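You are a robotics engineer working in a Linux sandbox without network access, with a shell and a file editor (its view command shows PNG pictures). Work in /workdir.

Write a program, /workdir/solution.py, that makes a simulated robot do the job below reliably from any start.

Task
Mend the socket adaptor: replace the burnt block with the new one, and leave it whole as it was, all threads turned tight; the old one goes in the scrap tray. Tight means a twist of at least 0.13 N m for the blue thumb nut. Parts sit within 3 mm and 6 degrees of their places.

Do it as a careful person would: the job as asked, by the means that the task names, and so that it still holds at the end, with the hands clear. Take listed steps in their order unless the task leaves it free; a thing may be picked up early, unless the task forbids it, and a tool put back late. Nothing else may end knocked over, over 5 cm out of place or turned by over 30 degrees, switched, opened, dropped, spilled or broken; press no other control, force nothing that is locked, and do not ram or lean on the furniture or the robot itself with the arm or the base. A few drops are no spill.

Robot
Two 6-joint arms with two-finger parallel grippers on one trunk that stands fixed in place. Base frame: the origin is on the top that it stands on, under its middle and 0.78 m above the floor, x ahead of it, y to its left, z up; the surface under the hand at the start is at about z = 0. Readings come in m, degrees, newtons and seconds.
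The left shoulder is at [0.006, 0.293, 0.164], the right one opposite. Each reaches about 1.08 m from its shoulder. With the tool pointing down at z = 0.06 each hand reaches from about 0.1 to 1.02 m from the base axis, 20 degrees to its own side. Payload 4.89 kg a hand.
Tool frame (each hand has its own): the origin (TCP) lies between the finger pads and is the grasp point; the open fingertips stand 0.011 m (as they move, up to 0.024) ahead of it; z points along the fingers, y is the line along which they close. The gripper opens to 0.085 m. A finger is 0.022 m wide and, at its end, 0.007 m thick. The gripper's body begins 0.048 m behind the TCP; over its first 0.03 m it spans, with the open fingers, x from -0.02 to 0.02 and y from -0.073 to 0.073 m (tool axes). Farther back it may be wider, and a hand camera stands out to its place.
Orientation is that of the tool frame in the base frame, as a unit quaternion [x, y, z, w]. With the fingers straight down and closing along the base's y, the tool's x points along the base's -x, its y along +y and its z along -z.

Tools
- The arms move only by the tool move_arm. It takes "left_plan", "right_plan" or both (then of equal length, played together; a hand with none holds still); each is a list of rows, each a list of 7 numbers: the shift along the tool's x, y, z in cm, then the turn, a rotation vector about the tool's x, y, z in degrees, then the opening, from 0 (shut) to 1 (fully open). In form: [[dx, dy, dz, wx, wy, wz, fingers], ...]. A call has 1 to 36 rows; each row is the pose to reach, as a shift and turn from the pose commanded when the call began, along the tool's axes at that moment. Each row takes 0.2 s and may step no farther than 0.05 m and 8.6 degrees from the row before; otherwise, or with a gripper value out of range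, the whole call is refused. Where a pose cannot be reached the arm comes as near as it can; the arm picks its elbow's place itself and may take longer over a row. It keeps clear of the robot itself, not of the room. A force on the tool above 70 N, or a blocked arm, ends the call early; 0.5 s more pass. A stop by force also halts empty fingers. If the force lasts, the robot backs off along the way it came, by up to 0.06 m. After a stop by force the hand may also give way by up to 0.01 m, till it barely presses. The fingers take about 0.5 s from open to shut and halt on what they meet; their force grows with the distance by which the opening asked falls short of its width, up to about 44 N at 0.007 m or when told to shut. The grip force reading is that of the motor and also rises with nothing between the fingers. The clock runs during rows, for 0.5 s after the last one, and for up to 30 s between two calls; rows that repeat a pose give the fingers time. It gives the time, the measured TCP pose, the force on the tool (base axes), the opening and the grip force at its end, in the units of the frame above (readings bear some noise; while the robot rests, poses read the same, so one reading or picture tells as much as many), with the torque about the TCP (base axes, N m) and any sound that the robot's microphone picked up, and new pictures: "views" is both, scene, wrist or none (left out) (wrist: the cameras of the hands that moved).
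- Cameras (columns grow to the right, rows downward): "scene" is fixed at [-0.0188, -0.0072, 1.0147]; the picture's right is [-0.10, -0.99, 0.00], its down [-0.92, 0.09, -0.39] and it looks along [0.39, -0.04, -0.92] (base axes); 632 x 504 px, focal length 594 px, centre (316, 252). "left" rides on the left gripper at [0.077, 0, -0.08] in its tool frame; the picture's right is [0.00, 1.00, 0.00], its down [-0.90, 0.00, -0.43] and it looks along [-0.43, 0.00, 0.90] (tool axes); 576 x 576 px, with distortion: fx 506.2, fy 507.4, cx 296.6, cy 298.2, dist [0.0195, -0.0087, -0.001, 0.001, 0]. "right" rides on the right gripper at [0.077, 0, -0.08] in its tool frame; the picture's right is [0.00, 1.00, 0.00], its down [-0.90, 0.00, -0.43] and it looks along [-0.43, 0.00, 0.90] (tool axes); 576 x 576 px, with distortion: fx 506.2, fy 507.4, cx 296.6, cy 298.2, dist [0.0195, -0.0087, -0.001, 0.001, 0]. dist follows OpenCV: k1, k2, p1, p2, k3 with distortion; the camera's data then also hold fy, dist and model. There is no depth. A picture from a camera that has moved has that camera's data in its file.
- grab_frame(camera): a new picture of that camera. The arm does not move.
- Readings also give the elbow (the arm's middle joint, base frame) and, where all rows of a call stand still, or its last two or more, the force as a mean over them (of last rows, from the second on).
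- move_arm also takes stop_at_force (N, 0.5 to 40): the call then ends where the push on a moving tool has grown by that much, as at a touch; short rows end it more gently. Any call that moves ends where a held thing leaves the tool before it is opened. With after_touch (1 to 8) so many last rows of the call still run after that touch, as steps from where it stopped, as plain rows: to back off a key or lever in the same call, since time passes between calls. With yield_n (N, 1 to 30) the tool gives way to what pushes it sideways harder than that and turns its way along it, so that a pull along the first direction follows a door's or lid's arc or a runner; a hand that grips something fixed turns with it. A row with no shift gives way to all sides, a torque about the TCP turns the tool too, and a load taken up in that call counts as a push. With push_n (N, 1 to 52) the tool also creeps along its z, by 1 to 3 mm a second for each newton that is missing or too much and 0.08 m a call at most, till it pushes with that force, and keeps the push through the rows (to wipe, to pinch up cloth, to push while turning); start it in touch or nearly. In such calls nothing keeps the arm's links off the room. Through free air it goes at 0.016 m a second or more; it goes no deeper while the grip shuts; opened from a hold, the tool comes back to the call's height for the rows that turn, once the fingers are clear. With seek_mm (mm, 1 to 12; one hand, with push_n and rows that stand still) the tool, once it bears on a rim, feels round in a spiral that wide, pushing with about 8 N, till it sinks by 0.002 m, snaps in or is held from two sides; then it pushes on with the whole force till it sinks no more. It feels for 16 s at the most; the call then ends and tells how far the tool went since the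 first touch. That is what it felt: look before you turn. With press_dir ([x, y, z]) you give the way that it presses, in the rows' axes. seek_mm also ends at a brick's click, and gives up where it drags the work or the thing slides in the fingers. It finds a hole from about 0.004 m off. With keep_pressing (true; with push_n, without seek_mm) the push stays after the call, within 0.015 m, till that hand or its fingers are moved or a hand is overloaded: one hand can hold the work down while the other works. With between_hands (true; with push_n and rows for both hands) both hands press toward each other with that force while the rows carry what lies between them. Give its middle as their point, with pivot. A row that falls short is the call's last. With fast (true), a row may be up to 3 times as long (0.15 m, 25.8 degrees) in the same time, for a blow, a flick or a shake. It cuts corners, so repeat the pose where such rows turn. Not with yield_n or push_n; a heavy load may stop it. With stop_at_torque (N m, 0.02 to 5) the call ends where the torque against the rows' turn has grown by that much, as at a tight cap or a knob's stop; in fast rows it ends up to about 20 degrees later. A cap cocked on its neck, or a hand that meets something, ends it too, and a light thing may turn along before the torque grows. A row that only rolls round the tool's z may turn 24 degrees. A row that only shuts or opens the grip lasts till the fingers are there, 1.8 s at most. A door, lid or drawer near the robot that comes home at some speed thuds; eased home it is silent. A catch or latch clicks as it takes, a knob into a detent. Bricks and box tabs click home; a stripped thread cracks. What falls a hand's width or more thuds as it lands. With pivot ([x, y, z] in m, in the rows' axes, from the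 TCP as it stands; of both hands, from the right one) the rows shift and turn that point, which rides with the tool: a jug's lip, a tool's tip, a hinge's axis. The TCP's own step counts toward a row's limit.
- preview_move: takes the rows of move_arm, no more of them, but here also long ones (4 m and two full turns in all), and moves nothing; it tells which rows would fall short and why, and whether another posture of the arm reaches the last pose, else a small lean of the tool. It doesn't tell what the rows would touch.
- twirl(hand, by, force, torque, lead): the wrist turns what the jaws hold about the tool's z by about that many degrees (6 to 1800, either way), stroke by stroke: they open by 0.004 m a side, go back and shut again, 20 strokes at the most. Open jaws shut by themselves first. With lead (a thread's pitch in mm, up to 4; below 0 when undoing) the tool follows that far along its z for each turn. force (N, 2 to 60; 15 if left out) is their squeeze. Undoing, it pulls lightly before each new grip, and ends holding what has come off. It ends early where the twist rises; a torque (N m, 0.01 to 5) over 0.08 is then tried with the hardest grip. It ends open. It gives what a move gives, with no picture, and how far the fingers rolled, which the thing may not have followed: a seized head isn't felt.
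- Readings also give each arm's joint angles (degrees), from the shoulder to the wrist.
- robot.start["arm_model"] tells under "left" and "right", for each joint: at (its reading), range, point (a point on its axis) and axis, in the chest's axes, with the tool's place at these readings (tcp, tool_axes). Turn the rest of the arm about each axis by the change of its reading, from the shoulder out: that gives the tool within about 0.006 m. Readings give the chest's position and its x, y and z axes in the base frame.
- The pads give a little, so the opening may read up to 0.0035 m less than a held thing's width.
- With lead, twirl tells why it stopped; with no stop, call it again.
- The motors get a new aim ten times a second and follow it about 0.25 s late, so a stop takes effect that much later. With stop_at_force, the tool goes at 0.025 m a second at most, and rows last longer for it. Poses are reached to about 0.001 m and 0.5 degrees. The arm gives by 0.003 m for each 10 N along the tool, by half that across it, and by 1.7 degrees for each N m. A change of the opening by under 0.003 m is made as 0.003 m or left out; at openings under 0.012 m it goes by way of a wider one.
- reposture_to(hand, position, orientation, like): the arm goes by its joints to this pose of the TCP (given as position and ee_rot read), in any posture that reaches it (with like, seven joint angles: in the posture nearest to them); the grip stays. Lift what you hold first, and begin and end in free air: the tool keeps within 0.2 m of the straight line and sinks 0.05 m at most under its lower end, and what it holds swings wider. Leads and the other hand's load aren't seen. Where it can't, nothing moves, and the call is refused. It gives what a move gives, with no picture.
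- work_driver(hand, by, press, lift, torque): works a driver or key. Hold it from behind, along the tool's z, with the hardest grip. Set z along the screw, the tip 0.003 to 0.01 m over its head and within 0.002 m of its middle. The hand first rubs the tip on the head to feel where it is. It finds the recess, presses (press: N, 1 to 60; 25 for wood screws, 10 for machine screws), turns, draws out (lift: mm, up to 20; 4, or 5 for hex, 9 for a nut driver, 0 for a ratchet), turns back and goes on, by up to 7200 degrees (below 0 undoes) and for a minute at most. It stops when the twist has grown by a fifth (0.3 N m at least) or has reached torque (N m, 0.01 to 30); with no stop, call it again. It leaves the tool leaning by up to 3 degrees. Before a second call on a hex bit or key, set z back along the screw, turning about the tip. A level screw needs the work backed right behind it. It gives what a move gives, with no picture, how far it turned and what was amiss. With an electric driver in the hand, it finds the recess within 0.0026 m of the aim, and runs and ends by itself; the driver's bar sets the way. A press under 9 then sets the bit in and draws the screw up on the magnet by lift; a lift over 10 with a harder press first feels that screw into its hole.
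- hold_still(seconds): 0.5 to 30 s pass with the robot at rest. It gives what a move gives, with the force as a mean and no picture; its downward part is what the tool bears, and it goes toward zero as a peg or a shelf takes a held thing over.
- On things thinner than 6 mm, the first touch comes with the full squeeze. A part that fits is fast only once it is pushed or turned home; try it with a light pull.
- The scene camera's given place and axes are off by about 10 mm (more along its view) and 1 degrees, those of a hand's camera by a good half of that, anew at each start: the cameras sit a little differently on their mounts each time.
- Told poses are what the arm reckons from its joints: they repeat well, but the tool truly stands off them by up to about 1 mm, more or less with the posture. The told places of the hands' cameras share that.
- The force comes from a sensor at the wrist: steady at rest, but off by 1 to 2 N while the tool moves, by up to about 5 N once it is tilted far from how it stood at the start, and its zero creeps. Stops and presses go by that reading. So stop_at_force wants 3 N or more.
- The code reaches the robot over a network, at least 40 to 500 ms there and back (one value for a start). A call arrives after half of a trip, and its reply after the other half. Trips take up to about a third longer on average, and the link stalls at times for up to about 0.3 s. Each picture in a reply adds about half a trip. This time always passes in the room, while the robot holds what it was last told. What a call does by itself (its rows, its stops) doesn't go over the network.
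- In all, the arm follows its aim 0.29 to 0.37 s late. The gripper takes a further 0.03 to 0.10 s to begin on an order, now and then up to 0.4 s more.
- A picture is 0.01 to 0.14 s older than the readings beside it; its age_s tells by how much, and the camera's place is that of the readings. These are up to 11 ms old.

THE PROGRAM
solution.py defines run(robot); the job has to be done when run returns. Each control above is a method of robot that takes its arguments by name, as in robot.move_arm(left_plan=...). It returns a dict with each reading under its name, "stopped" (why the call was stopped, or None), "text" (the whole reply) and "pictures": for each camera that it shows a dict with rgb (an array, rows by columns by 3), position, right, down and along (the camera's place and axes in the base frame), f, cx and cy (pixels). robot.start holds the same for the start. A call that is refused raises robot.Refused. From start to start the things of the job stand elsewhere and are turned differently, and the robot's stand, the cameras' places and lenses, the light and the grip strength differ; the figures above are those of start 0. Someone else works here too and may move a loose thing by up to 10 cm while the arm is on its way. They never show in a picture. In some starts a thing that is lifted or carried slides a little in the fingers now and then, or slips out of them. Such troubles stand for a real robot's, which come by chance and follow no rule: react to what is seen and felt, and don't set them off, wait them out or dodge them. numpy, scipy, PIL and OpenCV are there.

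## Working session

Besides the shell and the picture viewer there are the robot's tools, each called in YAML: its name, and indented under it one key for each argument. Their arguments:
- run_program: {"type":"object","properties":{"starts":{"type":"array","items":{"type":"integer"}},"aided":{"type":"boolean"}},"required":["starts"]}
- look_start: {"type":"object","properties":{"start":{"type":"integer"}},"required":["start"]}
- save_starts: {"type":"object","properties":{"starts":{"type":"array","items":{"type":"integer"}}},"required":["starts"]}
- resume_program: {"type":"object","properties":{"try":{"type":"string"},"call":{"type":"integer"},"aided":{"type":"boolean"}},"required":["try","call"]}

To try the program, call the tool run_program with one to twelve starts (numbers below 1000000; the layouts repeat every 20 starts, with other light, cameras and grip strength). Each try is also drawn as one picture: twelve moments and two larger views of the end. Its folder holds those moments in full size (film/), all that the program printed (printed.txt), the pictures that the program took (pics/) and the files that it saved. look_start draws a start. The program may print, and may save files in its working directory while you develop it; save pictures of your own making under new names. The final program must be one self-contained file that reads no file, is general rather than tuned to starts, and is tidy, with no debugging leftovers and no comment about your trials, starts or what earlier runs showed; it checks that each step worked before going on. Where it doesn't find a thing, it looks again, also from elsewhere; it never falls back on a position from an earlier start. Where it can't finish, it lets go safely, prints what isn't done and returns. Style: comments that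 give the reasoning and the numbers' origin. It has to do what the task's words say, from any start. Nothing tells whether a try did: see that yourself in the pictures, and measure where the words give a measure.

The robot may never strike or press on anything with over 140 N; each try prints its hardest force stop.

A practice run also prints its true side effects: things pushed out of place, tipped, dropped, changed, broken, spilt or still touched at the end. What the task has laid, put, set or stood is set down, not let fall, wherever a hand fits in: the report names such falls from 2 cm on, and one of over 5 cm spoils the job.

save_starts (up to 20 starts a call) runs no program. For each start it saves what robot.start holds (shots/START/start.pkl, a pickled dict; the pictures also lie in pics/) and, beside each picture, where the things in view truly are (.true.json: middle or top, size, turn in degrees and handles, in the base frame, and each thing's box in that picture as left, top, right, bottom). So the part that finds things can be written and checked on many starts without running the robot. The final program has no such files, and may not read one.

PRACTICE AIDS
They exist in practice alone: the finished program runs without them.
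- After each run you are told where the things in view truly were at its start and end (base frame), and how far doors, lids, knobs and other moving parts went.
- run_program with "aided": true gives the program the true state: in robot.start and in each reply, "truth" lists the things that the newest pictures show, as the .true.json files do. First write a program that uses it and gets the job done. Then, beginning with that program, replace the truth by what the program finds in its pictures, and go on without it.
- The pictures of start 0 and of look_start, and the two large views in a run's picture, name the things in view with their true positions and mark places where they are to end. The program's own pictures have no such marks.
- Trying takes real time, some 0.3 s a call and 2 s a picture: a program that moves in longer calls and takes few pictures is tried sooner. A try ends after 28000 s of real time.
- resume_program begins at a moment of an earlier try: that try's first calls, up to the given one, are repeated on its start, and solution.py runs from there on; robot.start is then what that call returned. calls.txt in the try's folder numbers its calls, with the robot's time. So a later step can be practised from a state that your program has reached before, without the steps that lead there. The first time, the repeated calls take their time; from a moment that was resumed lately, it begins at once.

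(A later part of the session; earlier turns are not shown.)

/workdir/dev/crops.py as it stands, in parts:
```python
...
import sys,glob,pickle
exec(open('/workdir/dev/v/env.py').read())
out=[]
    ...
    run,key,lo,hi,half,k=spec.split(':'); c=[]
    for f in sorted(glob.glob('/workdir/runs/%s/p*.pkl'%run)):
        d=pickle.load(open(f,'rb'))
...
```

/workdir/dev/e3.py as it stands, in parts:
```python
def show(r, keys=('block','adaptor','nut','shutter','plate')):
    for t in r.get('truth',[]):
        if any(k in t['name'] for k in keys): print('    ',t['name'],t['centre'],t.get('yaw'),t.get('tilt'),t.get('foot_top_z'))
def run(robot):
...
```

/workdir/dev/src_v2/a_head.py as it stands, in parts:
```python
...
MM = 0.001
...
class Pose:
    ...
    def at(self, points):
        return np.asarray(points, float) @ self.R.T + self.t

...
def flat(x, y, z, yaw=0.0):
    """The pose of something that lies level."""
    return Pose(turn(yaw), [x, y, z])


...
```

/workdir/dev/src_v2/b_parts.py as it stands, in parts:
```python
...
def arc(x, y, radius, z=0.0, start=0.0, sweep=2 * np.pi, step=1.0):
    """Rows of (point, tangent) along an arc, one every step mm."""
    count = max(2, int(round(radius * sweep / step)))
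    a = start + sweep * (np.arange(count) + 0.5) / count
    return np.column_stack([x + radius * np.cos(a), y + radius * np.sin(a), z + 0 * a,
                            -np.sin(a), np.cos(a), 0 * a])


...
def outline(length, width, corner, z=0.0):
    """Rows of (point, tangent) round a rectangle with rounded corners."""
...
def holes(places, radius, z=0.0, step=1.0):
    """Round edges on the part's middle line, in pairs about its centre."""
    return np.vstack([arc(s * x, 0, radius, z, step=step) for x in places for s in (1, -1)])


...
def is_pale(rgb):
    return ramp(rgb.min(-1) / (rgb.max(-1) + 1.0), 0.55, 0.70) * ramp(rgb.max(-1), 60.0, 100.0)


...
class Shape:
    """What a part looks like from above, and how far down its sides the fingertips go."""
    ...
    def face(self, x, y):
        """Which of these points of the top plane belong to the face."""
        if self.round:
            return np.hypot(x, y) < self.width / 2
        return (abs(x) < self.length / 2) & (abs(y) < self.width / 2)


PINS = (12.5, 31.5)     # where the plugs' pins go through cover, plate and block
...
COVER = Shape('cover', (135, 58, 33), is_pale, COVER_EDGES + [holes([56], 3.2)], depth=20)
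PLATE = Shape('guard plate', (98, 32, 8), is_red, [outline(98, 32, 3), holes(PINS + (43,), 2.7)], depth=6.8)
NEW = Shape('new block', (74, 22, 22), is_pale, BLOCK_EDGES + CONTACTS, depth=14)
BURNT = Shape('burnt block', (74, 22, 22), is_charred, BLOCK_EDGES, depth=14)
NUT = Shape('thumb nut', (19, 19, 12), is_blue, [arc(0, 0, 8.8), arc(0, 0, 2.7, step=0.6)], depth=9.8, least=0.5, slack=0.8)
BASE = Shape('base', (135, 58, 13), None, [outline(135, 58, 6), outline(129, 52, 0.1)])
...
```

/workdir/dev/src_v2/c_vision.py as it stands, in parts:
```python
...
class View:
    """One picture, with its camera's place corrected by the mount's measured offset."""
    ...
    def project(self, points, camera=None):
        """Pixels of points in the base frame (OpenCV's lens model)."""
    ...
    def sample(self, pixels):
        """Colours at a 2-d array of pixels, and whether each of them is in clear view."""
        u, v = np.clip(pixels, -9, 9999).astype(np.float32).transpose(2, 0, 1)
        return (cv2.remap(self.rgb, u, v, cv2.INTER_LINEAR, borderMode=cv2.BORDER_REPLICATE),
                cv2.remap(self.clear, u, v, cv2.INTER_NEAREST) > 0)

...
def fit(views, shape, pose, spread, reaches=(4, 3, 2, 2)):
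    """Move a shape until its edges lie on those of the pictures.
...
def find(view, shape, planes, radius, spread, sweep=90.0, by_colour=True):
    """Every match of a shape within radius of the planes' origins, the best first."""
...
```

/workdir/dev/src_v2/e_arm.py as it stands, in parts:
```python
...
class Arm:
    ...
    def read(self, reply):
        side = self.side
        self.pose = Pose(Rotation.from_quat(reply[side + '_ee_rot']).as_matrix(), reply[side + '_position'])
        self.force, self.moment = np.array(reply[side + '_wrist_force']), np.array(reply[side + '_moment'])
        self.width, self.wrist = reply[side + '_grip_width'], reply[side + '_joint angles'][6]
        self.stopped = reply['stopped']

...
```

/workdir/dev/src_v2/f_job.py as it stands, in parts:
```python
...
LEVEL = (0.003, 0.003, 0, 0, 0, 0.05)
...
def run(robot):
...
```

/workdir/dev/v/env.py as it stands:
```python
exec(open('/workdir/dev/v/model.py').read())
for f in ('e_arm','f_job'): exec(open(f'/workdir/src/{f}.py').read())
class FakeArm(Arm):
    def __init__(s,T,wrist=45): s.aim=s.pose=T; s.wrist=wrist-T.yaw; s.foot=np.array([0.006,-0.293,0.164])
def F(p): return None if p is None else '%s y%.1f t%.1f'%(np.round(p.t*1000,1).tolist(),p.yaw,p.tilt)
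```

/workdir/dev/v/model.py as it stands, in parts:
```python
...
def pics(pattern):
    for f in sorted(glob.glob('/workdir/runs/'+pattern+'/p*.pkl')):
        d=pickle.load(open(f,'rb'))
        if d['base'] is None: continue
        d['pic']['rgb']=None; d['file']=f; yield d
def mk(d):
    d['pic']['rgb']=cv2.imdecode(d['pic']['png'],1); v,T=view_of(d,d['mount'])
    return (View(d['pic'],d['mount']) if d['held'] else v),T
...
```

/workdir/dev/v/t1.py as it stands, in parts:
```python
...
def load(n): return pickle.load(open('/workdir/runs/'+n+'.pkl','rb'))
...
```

View /tmp/a.png

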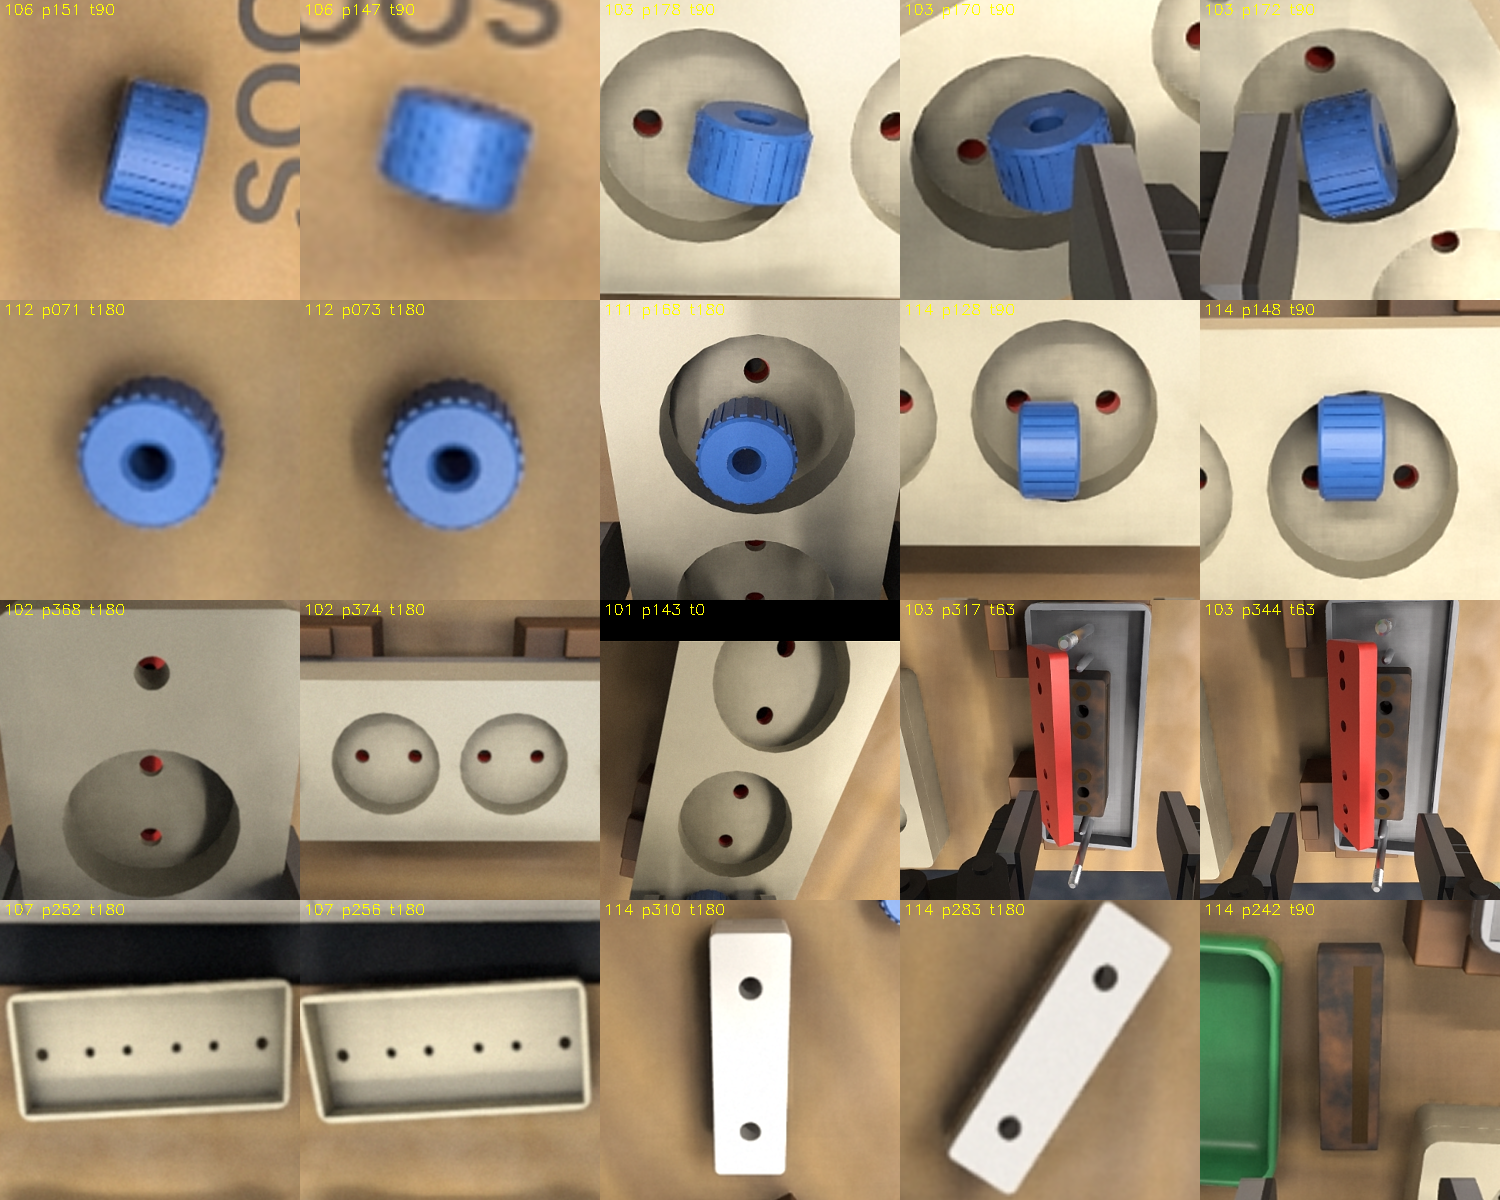

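```bash
cd /workdir && python3 - <<'E'
import sys,glob,pickle
exec(open('/workdir/dev/v/env.py').read())
def crops(run,key,lo,hi,size,k,zmax=0.03):
    c=[]
    for f in sorted(glob.glob('/workdir/runs/%s/p*.pkl'%run)):
        d=pickle.load(open(f,'rb'))
        if d['held']: continue
        for t in d['truth'] or []:
            if key in t['name'] and 'centre' in t and lo<=t['tilt']<=hi and t['centre'][2]<zmax and np.hypot(*(np.array(t['centre'])-d['p'])[:2])<0.01:
                pic=dict(d['pic']); pic['rgb']=cv2.imdecode(pic['png'],1); v=View(pic,d['mount'])
                c.append((round(d['p'][2],2),f,v,pic['rgb'],t))
    c.sort(key=lambda e:e[:2]); out=[]
    for z,f,v,rgb,t in [c[0],c[-1]][:k]:
        P=flat(*t['centre'][:2],t['foot_top_z'][1],t['yaw']); x,y=np.meshgrid(np.linspace(-size[0],size[0],size[2])/1000,np.linspace(size[1],-size[1],300)/1000)
        px=v.project(P.at(np.stack([x,y,0*x],-1))).astype(np.float32)
        im=cv2.remap(rgb,px[...,0],px[...,1],cv2.INTER_CUBIC)[...,::-1].copy(); cv2.putText(im,'%s %s t%d z%.2f'%(run[-3:],f[-8:-4],t['tilt'],z),(3,14),0,0.5,(0,255,255),1); out.append(im)
    return out
a=crops('019_start102','plate',170,180,(55,22,750),2); b=crops('019_start112','plate',0,5,(55,22,750),2)
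n=crops('019_start112','nut',170,180,(13,13,300),2)+crops('019_start112','nut',0,5,(13,13,300),2)+crops('019_start106','nut',80,100,(13,13,300),1)
cv2.imwrite('/tmp/a.png',np.vstack([np.hstack(a),np.hstack(b),np.hstack(n)]))
E
```

```text
(no output)
```

View /tmp/a.png

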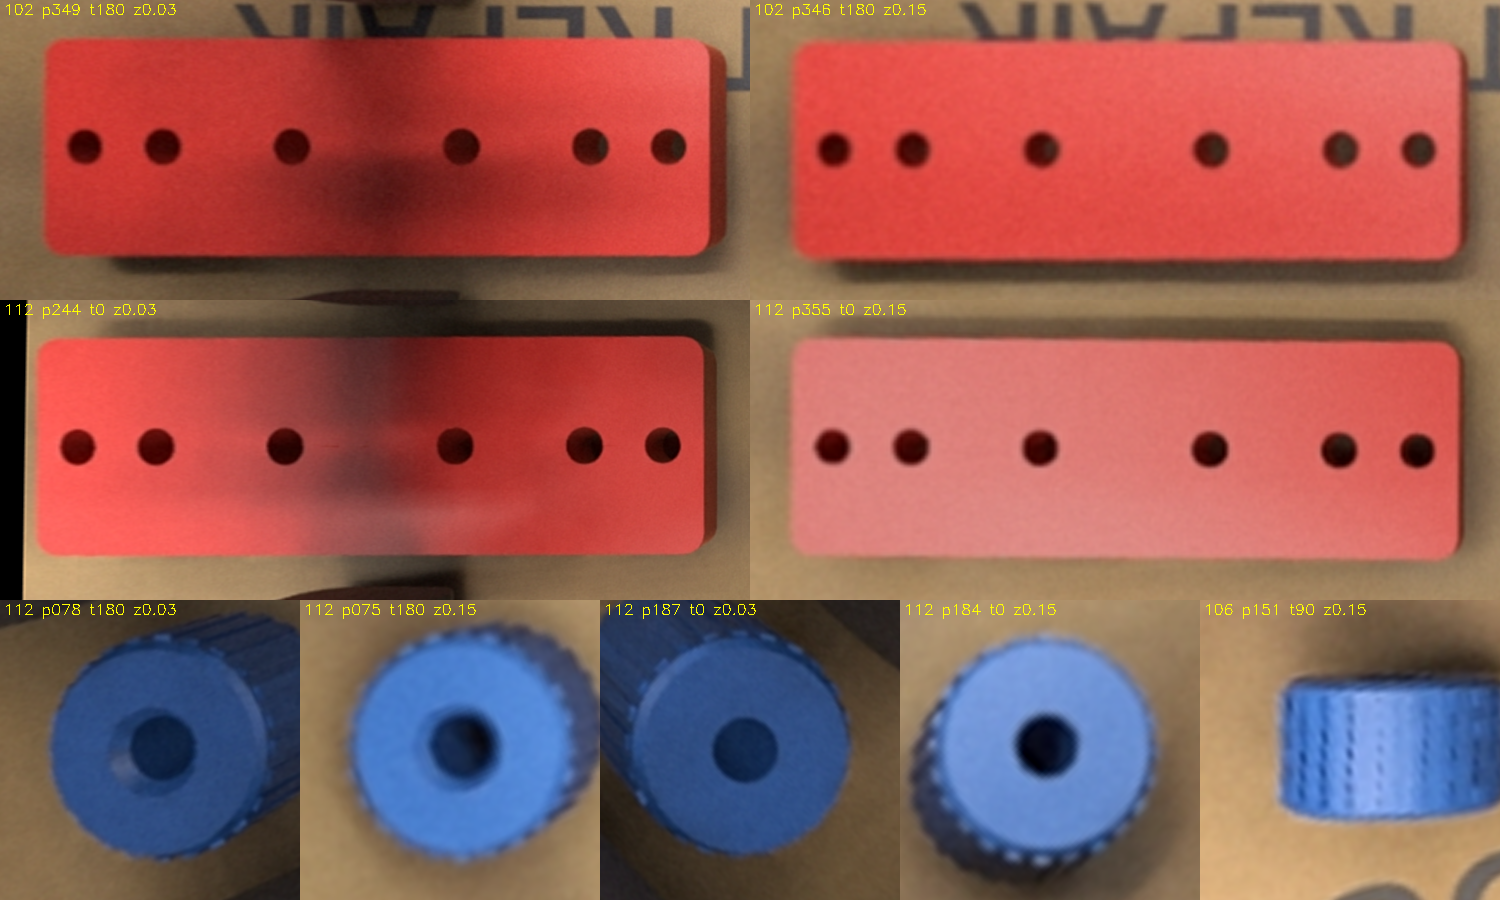

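```bash
cd /workdir && cat > dev/v/col.py <<'E'
exec(open('/workdir/dev/v/env.py').read())
import collections
K={'new block':NEW,'burnt block':BURNT,'socket adaptor cover':COVER,'red guard plate':PLATE,'blue thumb nut':NUT}
rows=collections.defaultdict(list)
for d in pics('01[589]_start*'):
    if d['held'] or d['p'][2]<0.14: continue
    v=None
    for t in d['truth'] or []:
        if t['name'] in K and 'centre' in t and t['tilt'] in(0,180) and t['centre'][2]<0.03:
            if v is None: v,T=mk(d)
            sh=K[t['name']]; P=flat(*t['centre'][:2],t['foot_top_z'][1],t['yaw'])
            x, y = np.meshgrid(np.linspace(-0.45, 0.45, 21) * sh.length, np.linspace(-0.45, 0.45, 11) * sh.width)
            rgb, clear = v.sample(v.project(P.at(np.stack([x, y, 0 * x], -1)))); clear&=sh.face(x,y)
            if clear.sum()>0.9*sh.face(x,y).sum(): rows[t['name']].append((rgb[clear],d['file'][14:],np.median(v.rgb.reshape(-1,3).max(1))))
pickle.dump(dict(rows),open('/tmp/col.pkl','wb'))
for k,r in rows.items():
    m=np.array([np.median(x[0],0) for x in r]); q=lambda a:np.round(np.percentile(a,[0,1,10,50,90,99,100]),2).tolist()
    print(k,len(r),'max',q(m.max(1)),'\n   ratio',q(m.min(1)/m.max(1)),'\n   own',q([K[k].colour(x[0]).mean() for x in r]),'\n   pale',q([is_pale(x[0]).mean() for x in r]))
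E
python3 dev/v/col.py; n=$(grep -n 'Slipped' runs/019_start114/log.txt | sed -n 2p | cut -d: -f1); sed -n "$n,$((n+75))p" runs/019_start114/log.txt | grep -v 'find\|plan_grip' | sed -E 's/(adacov|adabas|newblo|guapla|thunut)\[[^;]*;//g; s/Mz.*j7 [-0-9.]+//; s/ +/ /g' | cut -c1-150 | sed -n 8,44p
```

```text
burnt block 148 max [57.26, 61.32, 68.4, 79.47, 90.01, 97.96, 102.82] 
   ratio [0.65, 0.69, 0.75, 0.8, 0.9, 0.91, 0.91] 
   own [0.68, 0.74, 0.84, 0.95, 1.0, 1.0, 1.0] 
   pale [0.06, 0.09, 0.23, 0.42, 0.62, 0.75, 0.82]
socket adaptor cover 209 max [147.02, 153.36, 170.25, 195.19, 228.54, 254.12, 254.61] 
   ratio [0.69, 0.7, 0.78, 0.82, 0.86, 0.91, 0.95] 
   own [0.85, 0.86, 0.93, 0.96, 0.99, 1.0, 1.0] 
   pale [0.85, 0.86, 0.93, 0.96, 0.99, 1.0, 1.0]
new block 203 max [181.37, 193.61, 212.29, 240.07, 254.26, 254.56, 254.62] 
   ratio [0.82, 0.9, 0.92, 0.96, 0.99, 1.0, 1.0] 
   own [0.82, 0.82, 0.84, 0.91, 0.98, 1.0, 1.0] 
   pale [0.82, 0.82, 0.84, 0.91, 0.98, 1.0, 1.0]
blue thumb nut 447 max [157.53, 168.56, 193.07, 222.16, 247.55, 254.03, 254.37] 
   ratio [0.3, 0.33, 0.37, 0.51, 0.65, 0.82, 0.87] 
   own [0.0, 0.0, 0.63, 0.94, 0.99, 1.0, 1.0] 
   pale [0.0, 0.0, 0.01, 0.09, 0.59, 0.99, 1.0]
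red guard plate 115 max [194.89, 195.22, 215.79, 241.67, 254.36, 254.57, 254.61] 
   ratio [0.27, 0.27, 0.31, 0.44, 0.54, 0.62, 0.64] 
   own [0.14, 0.2, 0.59, 0.96, 1.0, 1.0, 1.0] 
   pale [0.0, 0.0, 0.0, 0.0, 0.08, 0.43, 0.52]
213 517s [856] move 8 [419.7, -104.7, 148.4] y90.0 t0.1 w34.4 F [0.4, -0.7, 0.4] 
214 PIC burblo[472, -55, 20] y-176 t90; scrtra[420, -146, 23] y-90 t0; 
 >> anywhere burnt block -> True 
215 521s [863] move 4 [467.9, -156.2, 149.1] y90.0 t0.1 w34.4 F [0.2, -0.2, 0.2] 
216 PIC burblo[472, -55, 20] y-176 t90; scrtra[420, -146, 23] y-90 t0; 
 >> anywhere burnt block -> True 
217 526s [873] move 12 [460.2, -55.6, 148.8] y3.8 t0.4 w28.5 F [-0.2, -1.0, 0.4] 
218 PIC burblo[472, -55, 20] y-176 t90; scrtra[420, -146, 23] y-90 t0; 
 >> plan_drag burnt block -> [[471.8, -54.8, 53.3] y3.7 t0.0, [-0.03, 0.0, 0.0]] 
219 534s [885] move 2 [471.7, -55.1, 148.5] y3.9 t0.4 w0.0 F [-0.5, -0.5, 0.6] 
220 539s [897] move 20 {'stop_at_force': 4.0} [472.2, -54.9, 54.8] y3.6 t0.3 w0.0 F [0.3, -0.4, 1.9] STOP row 20 touch 
221 542s [912] move 11 {'push_n': 6.0} [442.6, -55.0, 54.7] y3.6 t0.3 w0.0 F [2.3, -0.2, 4.9] 
 >> drag burnt block -> None 
222 545s [921] move 5 [442.0, -54.8, 145.9] y3.6 t0.3 w0.0 F [-0.1, -0.4, 0.3] 
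223 546s [923] move 2 [419.8, -56.4, 147.8] y3.6 t0.4 w34.0 F [0.4, -0.3, 0.7] 
224 PIC burblo[442, -55, 20] y-176 t90; scrtra[420, -146, 23] y-90 t0;
 ?? preview right hand would fall short: row 2 (row 2: joint 6 at its end (1 is at the shoulder); short by 0.005 m and 29.0 degrees; another posture o
 ?? preview right hand would fall short: row 2 (row 2: joint 6 at its end (1 is at the shoulder); short by 0.005 m and 28.0 degrees; another posture o
 ?? preview right hand would fall short: row 2 (row 2: joint 6 at its end (1 is at the shoulder); short by 0.005 m and 30.0 degrees; another posture o
 >> plan_drag burnt block -> [[441.8, -55.0, 53.9] y4.1 t0.0, [-0.03, 0.0, 0.0]] 
225 554s [936] move 2 [441.7, -55.0, 148.0] y4.0 t0.4 w0.0 F [-0.4, -0.5, 0.1] 
226 559s [948] move 20 {'stop_at_force': 4.0} [441.9, -54.9, 54.6] y4.0 t0.2 w0.0 F [0.5, -0.3, 1.9] STOP row 20 touch 
227 562s [965] move 11 {'push_n': 6.0} [412.6, -55.1, 54.6] y4.0 t0.2 w0.0 F [2.6, -1.0, 6.4] 
 >> drag burnt block -> None 
228 565s [976] move 5 [412.1, -55.3, 146.2] y4.0 t0.2 w0.0 F [0.1, -0.7, 0.1] 
229 566s [978] move 2 [400.9, -56.1, 147.3] y4.0 t0.2 w34.0 F [0.9, -0.8, 0.5] 
230 PIC burblo[412, -56, 20] y-176 t90; scrtra[420, -146, 23] y-90 t0;
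 >> plan_drag burnt block -> [[412.6, -55.6, 53.8] y4.0 t0.0, [0.03, 0.0, 0.0]] 
231 574s [991] move 2 [412.3, -55.4, 147.2] y4.0 t0.5 w0.0 F [0.3, -0.9, 0.0] 
232 580s [1004] move 20 {'stop_at_force': 4.0} [412.5, -55.0, 54.6] y4.0 t0.1 w0.0 F [0.3, -0.6, 1.2] STOP row 20 touch 
233 583s [1023] move 12 {'push_n': 6.0} [442.6, -55.1, 54.7] y4.0 t0.1 w0.0 F [-2.6, -1.3, 6.2] 
 >> drag burnt block -> None 
234 586s [1032] move 5 [442.3, -55.5, 146.2] y4.0 t0.1 w0.0 F [0.2, -1.4, -0.2] 
235 587s [1034] move 2 [420.7, -57.6, 147.0] y4.0 t0.1 w34.0 F [0.6, -0.2, 0.4] 
236 PIC burblo[443, -56, 20] y-176 t90; scrtra[420, -146, 23] y-90 t0; 
 >> plan_drag burnt block -> [[442.6, -55.7, 53.9] y4.0 t0.0, [-0.03, 0.0, 0.0]] 
237 595s [1046] move 2 [442.7, -56.2, 148.1] y4.0 t0.2 w0.0 F [-0.2, -0.6, 0.1] 
```

```bash
cd /workdir && cat > dev/v/nb.py <<'E'
exec(open('/workdir/dev/v/env.py').read())
BACK=Shape('b',(19,19,12),is_blue,[arc(0,0,8.8),arc(0,0,3.85,step=0.6),arc(0,0,2.7,-1.1,step=0.6)],least=.5,slack=.8)
def ringtest(v,P):
    a=np.linspace(0,2*np.pi,36,endpoint=False); u=np.column_stack([np.cos(a),np.sin(a),0*a])
    rgb,clear=v.sample(v.project(P.at(np.array([3.35,4.4,5.45])[:,None,None]*MM*u)))
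    g=rgb.mean(2); ok=clear.all(0)
    return abs(g[0]-g[1])[ok].mean()/g[1].mean(),abs(g[2]-g[1])[ok].mean()/g[1].mean()
res=[]
for d in pics('01[89]_start*'):
    if d['held'] or d['p'][2]>0.16: continue
    for t in d['truth'] or []:
        if 'nut' in t['name'] and t['tilt'] in(0,180) and t['centre'][2]<0.095 and np.hypot(*(np.array(t['centre'])-d['p'])[:2])<0.01:
            v,T=mk(d); P=flat(*t['centre'][:2],t['foot_top_z'][1]); o=[]
            for sh in(NUT,BACK):
                m=find(v,sh,[P],6*MM,LEVEL,by_colour=False); o.append(m[0] if m else None)
            if o[0] is None and o[1] is None: print('miss',d['file']); continue
            res.append((t['tilt'],d['p'][2]-t['centre'][2]<0.035,*[m.score if m else 0 for m in o],*ringtest(v,(o[1] or o[0]).pose),*ringtest(v,(o[0] or o[1]).pose)))
r=np.array(res); np.set_printoptions(precision=3,suppress=True,linewidth=150)
for c in(0,1):
    print('close',c,'upright n',((r[:,0]==0)&(r[:,1]==c)).sum()); print(np.percentile(r[(r[:,0]==0)&(r[:,1]==c)][:,2:],[0,5,50,95,100],axis=0)); print(' back'); print(r[(r[:,0]==180)&(r[:,1]==c)][:8,2:])
# cover's inside
its=[]
for d in pics('019_start1[01][71]'):
    for t in d['truth'] or []:
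        if 'cover' in t['name'] and t['tilt']==180:
            v,T=mk(d); P=flat(*t['centre'][:2],t['foot_top_z'][1],t['yaw'])
            if v.sample(v.project(P.at(outline(135,58,6)[None,:,:3]*MM)))[1].mean()>0.8: its.append((v,P))
for z in(-17,-19,-20,-21,-23,-30):
    print(z,np.round([np.mean([fit([v],Shape('x',(135,58,33),None,g),fit([v],BASE,P,LEVEL).pose,(0,0,0,0,0,0),reaches=(2,)).score for v,P in its]) for g in([holes(PINS,2.5,z=z)],[holes([56],3.2,z=z)],[outline(135,58,6)],[outline(129,52,3)])],2),len(its))
E
time python3 dev/v/nb.py
```

```text
close 0 upright n 86
[[0.639 0.    0.064 0.002 0.054 0.002]
 [0.651 0.126 0.073 0.003 0.059 0.003]
 [0.928 0.659 0.097 0.006 0.07  0.006]
 [1.    0.707 0.113 0.011 0.093 0.011]
 [1.    0.732 0.121 0.014 0.103 0.013]]
 back
[[0.988 1.    0.511 0.016 0.488 0.026]
 [0.964 1.    0.49  0.026 0.435 0.046]
 [0.783 0.84  0.287 0.025 0.155 0.034]
 [0.952 1.    0.471 0.027 0.429 0.038]
 [0.904 0.919 0.368 0.037 0.359 0.04 ]
 [0.699 0.569 0.279 0.049 0.203 0.037]]
close 1 upright n 40
[[0.855 0.    0.01  0.007 0.01  0.007]
 [0.884 0.    0.012 0.009 0.012 0.01 ]
 [0.932 0.595 0.025 0.017 0.025 0.018]
 [1.    0.7   0.121 0.035 0.053 0.035]
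 [1.    0.709 0.185 0.069 0.061 0.07 ]]
 back
[[0.759 0.936 0.272 0.018 0.1   0.054]]
-17 [0.18 0.24 1.   1.  ] 7
-19 [0.65 0.61 1.   1.  ] 7
-20 [0.92 0.86 1.   1.  ] 7
-21 [1.   0.95 1.   1.  ] 7
-23 [0.5  0.43 1.   1.  ] 7
-30 [0.17 0.24 1.   1.  ] 7
real	0m7.106s
user	0m6.718s
sys	0m0.369s
```

```bash
cd /workdir && cat build.sh && wc -l src/* && ./build.sh final && wc -l solution.py && cat src/a_head.py src/b_parts.py
```

```text
#!/bin/bash
cd /workdir
cat src/[a-y]_*.py > solution.py
[ "$1" = final ] || cat src/z_debug.py >> solution.py
python3 -m py_compile solution.py && wc -l solution.py
   81 src/a_head.py
  126 src/b_parts.py
  190 src/c_vision.py
   55 src/d_hand.py
  118 src/e_arm.py
  722 src/f_job.py
   67 src/z_debug.py
 1359 total
1292 solution.py
1292 solution.py
"""Mend the socket adaptor with the right arm.

The leaflet gives the order of the parts: base, block, red guard plate, cover, two thumb nuts.
"""
from collections import namedtuple
from contextlib import suppress
from functools import partial
from itertools import chain

import cv2
import numpy as np
from scipy.optimize import least_squares
from scipy.spatial.transform import Rotation

MM = 0.001
UP = np.array([0.0, 0.0, 1.0])


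class Trouble(Exception):
    """A step could not be done, even after trying again."""


# ---------------------------------------------------------------------------------------------
# Poses
# ---------------------------------------------------------------------------------------------

def turn(degrees, axis=UP):
    """Rotation matrix for a turn about an axis."""
    return Rotation.from_rotvec(np.radians(degrees) * np.asarray(axis, float)).as_matrix()


def wrap(degrees, period=360.0):
    """The angle brought into -period/2 .. period/2."""
    return (degrees + period / 2) % period - period / 2


def ring(radius, count):
    """Level offsets: none at all, then count of them evenly round a circle."""
    return [np.zeros(3)] + [turn(360 * k / count) @ [radius, 0, 0] for k in range(count)]


class Pose:
    """A frame: its axes (the columns of R) and its origin t."""

    def __init__(self, R, t):
        self.R, self.t = np.asarray(R, float), np.asarray(t, float)

    def __matmul__(self, other):
        return Pose(self.R @ other.R, self.at(other.t))

    def at(self, points):
        return np.asarray(points, float) @ self.R.T + self.t

    def inverse(self):
        return Pose(self.R.T, -self.t @ self.R)

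    def shifted(self, by):
        return Pose(self.R, self.t + by)

    def nudged(self, step):
        """Shifted by step[:3] and turned by the rotation vector step[3:], in its own axes."""
        return self @ Pose(Rotation.from_rotvec(step[3:]).as_matrix(), step[:3])

    @property
    def yaw(self):
        return np.degrees(np.arctan2(-self.R[0, 1], self.R[1, 1]))

    @property
    def tilt(self):
        return np.degrees(np.arccos(min(1.0, abs(self.R[2, 2]))))


def flat(x, y, z, yaw=0.0):
    """The pose of something that lies level."""
    return Pose(turn(yaw), [x, y, z])


def down(point, yaw):
    """The tool pointing down; at yaw 0 the fingers close along y and the camera is at -x."""
    return Pose(turn(yaw) @ np.diag([-1.0, 1.0, -1.0]), point)


# ---------------------------------------------------------------------------------------------
# The parts. Each is known by the edges of its top face; its frame lies in the middle of that
# face, with x along its length. All sizes are the parts' own, in mm.
# ---------------------------------------------------------------------------------------------

def arc(x, y, radius, z=0.0, start=0.0, sweep=2 * np.pi, step=1.0):
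    """Rows of (point, tangent) along an arc, one every step mm."""
    count = max(2, int(round(radius * sweep / step)))
    a = start + sweep * (np.arange(count) + 0.5) / count
    return np.column_stack([x + radius * np.cos(a), y + radius * np.sin(a), z + 0 * a,
                            -np.sin(a), np.cos(a), 0 * a])


def line(a, b, step=2.0):
    """Rows of (point, tangent) along a straight edge."""
    a, b = np.array(a, float), np.array(b, float)
    length = np.linalg.norm(b - a)
    count = max(1, int(round(length / step)))
    share = (np.arange(count)[:, None] + 0.5) / count
    return np.hstack([a + share * (b - a), np.tile((b - a) / length, (count, 1))])


def outline(length, width, corner, z=0.0):
    """Rows of (point, tangent) round a rectangle with rounded corners."""
    a, b = length / 2 - corner, width / 2 - corner
    rows = []
    for s in (1, -1):
        rows += [line((-a, s * width / 2, z), (a, s * width / 2, z)),
                 line((s * length / 2, -b, z), (s * length / 2, b, z))]
    for k, (sx, sy) in enumerate(((1, 1), (-1, 1), (-1, -1), (1, -1))):
        rows.append(arc(sx * a, sy * b, corner, z, k * np.pi / 2, np.pi / 2, step=2.0))
    return np.vstack(rows)


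def holes(places, radius, z=0.0, step=1.0):
    """Round edges on the part's middle line, in pairs about its centre."""
    return np.vstack([arc(s * x, 0, radius, z, step=step) for x in places for s in (1, -1)])


def ramp(value, low, high):
    return np.clip((value - low) / (high - low), 0.0, 1.0)


def excess(rgb, channel):
    """How far one colour stands out over the others; the 60 keeps dark grain from counting."""
    others = np.delete(rgb, channel, axis=-1)
    rival = others[..., 0] if channel == 2 else others.max(-1)
    return (rgb[..., channel] - rival) / (rgb.sum(-1) + 60.0)


# How much a pixel looks like each part, 0 to 1. The ramps run from the most that the wooden board
# or the dark table gives to the least that the part gives under glare.
def is_blue(rgb):
    return ramp(excess(rgb, 2), 0.08, 0.16)


def is_red(rgb):
    return ramp(excess(rgb, 0), 0.12, 0.22)


def is_green(rgb):
    return ramp(excess(rgb, 1), 0.01, 0.06)


def is_pale(rgb):
    return ramp(rgb.min(-1) / (rgb.max(-1) + 1.0), 0.55, 0.70) * ramp(rgb.max(-1), 60.0, 100.0)


def is_charred(rgb):
    return ramp(-rgb.max(-1), -130.0, -95.0) * (1.0 - is_green(rgb)) * (1.0 - is_blue(rgb))


def is_wood(rgb):
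    total = rgb.sum(-1) + 60.0
    return ramp((rgb[..., 0] - rgb[..., 2]) / total, 0.08, 0.14) * ramp((rgb[..., 1] - rgb[..., 2]) / total, 0.03, 0.06)


class Shape:
    """What a part looks like from above, and how far down its sides the fingertips go."""

    def __init__(self, name, size, colour, edges, depth=0.0, least=0.6, slack=0.0):
        rows = np.vstack(edges)
        self.name, self.colour, self.depth, self.least, self.slack = name, colour, depth * MM, least, slack * MM
        self.length, self.width, self.height = np.array(size) * MM
        self.round = size[0] == size[1]
        self.points, self.tangents = rows[:, :3] * MM, rows[:, 3:]
        self.box = np.array([[-0.5, -0.5, -1], [0.5, 0.5, 0]]) * size * MM
        x, y = np.meshgrid(np.linspace(*self.box[:, 0], 9), np.linspace(*self.box[:, 1], 5))
        self.underside = np.column_stack([x.ravel(), y.ravel(), np.full(x.size, -self.height)])

    def face(self, x, y):
        """Which of these points of the top plane belong to the face."""
        if self.round:
            return np.hypot(x, y) < self.width / 2
        return (abs(x) < self.length / 2) & (abs(y) < self.width / 2)


PINS = (12.5, 31.5)     # where the plugs' pins go through cover, plate and block
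COVER_EDGES = [outline(135, 58, 6), holes([22], 18.5, step=2.0), holes(PINS, 2.5, z=-10)]
# A bevelled edge shows in the middle of its bevel, 0.3 mm under the face.
BLOCK_EDGES = [outline(73.8, 21.8, 2, z=-0.3), holes([22], 3.2, z=-0.25)]
CONTACTS = [holes(PINS, 2.4, z=0.1, step=1.3), holes(PINS, 4.55, z=0.1, step=2.5)]

SHUT = Shape('adaptor', (135, 58, 33), is_pale, COVER_EDGES)
COVER = Shape('cover', (135, 58, 33), is_pale, COVER_EDGES + [holes([56], 3.2)], depth=20)
PLATE = Shape('guard plate', (98, 32, 8), is_red, [outline(98, 32, 3), holes(PINS + (43,), 2.7)], depth=6.8)
NEW = Shape('new block', (74, 22, 22), is_pale, BLOCK_EDGES + CONTACTS, depth=14)
BURNT = Shape('burnt block', (74, 22, 22), is_charred, BLOCK_EDGES, depth=14)
NUT = Shape('thumb nut', (19, 19, 12), is_blue, [arc(0, 0, 8.8), arc(0, 0, 2.7, step=0.6)], depth=9.8, least=0.5, slack=0.8)
BASE = Shape('base', (135, 58, 13), None, [outline(135, 58, 6), outline(129, 52, 0.1)])
# A stud's chamfered tip and its two flanks, as seen from the side that x points to.
STUD_TIP = Shape('stud', (5, 5, 11), None, [arc(0, 0, 1.5, step=0.5), arc(0, 0, 2.5, -1, np.pi / 2, np.pi, 0.5)]
                 + [line((0, y, -1.5), (0, y, -9.5), step=0.8) for y in (2.5, -2.5)])
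# The tray's rim is rounded and the board's edges are long and partly hidden, so fewer points match.
TRAY = Shape('scrap tray', (130, 90, 28), is_green, [outline(130, 90, 10)], least=0.35)
BOARD = Shape('board', (400, 320, 9), is_wood, [outline(400, 320, 0.1)], least=0.35)

# Heights above the rim of the base.
TOP = {NEW: 12 * MM, BURNT: 12 * MM, PLATE: 20 * MM, COVER: 33 * MM, NUT: 45 * MM}    # each part seated
STUD_TOP, CRADLE_TOP, BOARD_TOP = 44 * MM, -7 * MM, -54 * MM
STUD = 56 * MM                      # from the middle of the base to either threaded stud
CRADLE = (158 * MM, 82 * MM)        # length and width of the stand that the base lies in
TRAY_FLOOR = 4 * MM                 # above what the tray stands on
PITCH, THREAD = 0.8 * MM, 5 * MM    # a nut runs 5 mm on its thread; above that the stud is plain
```

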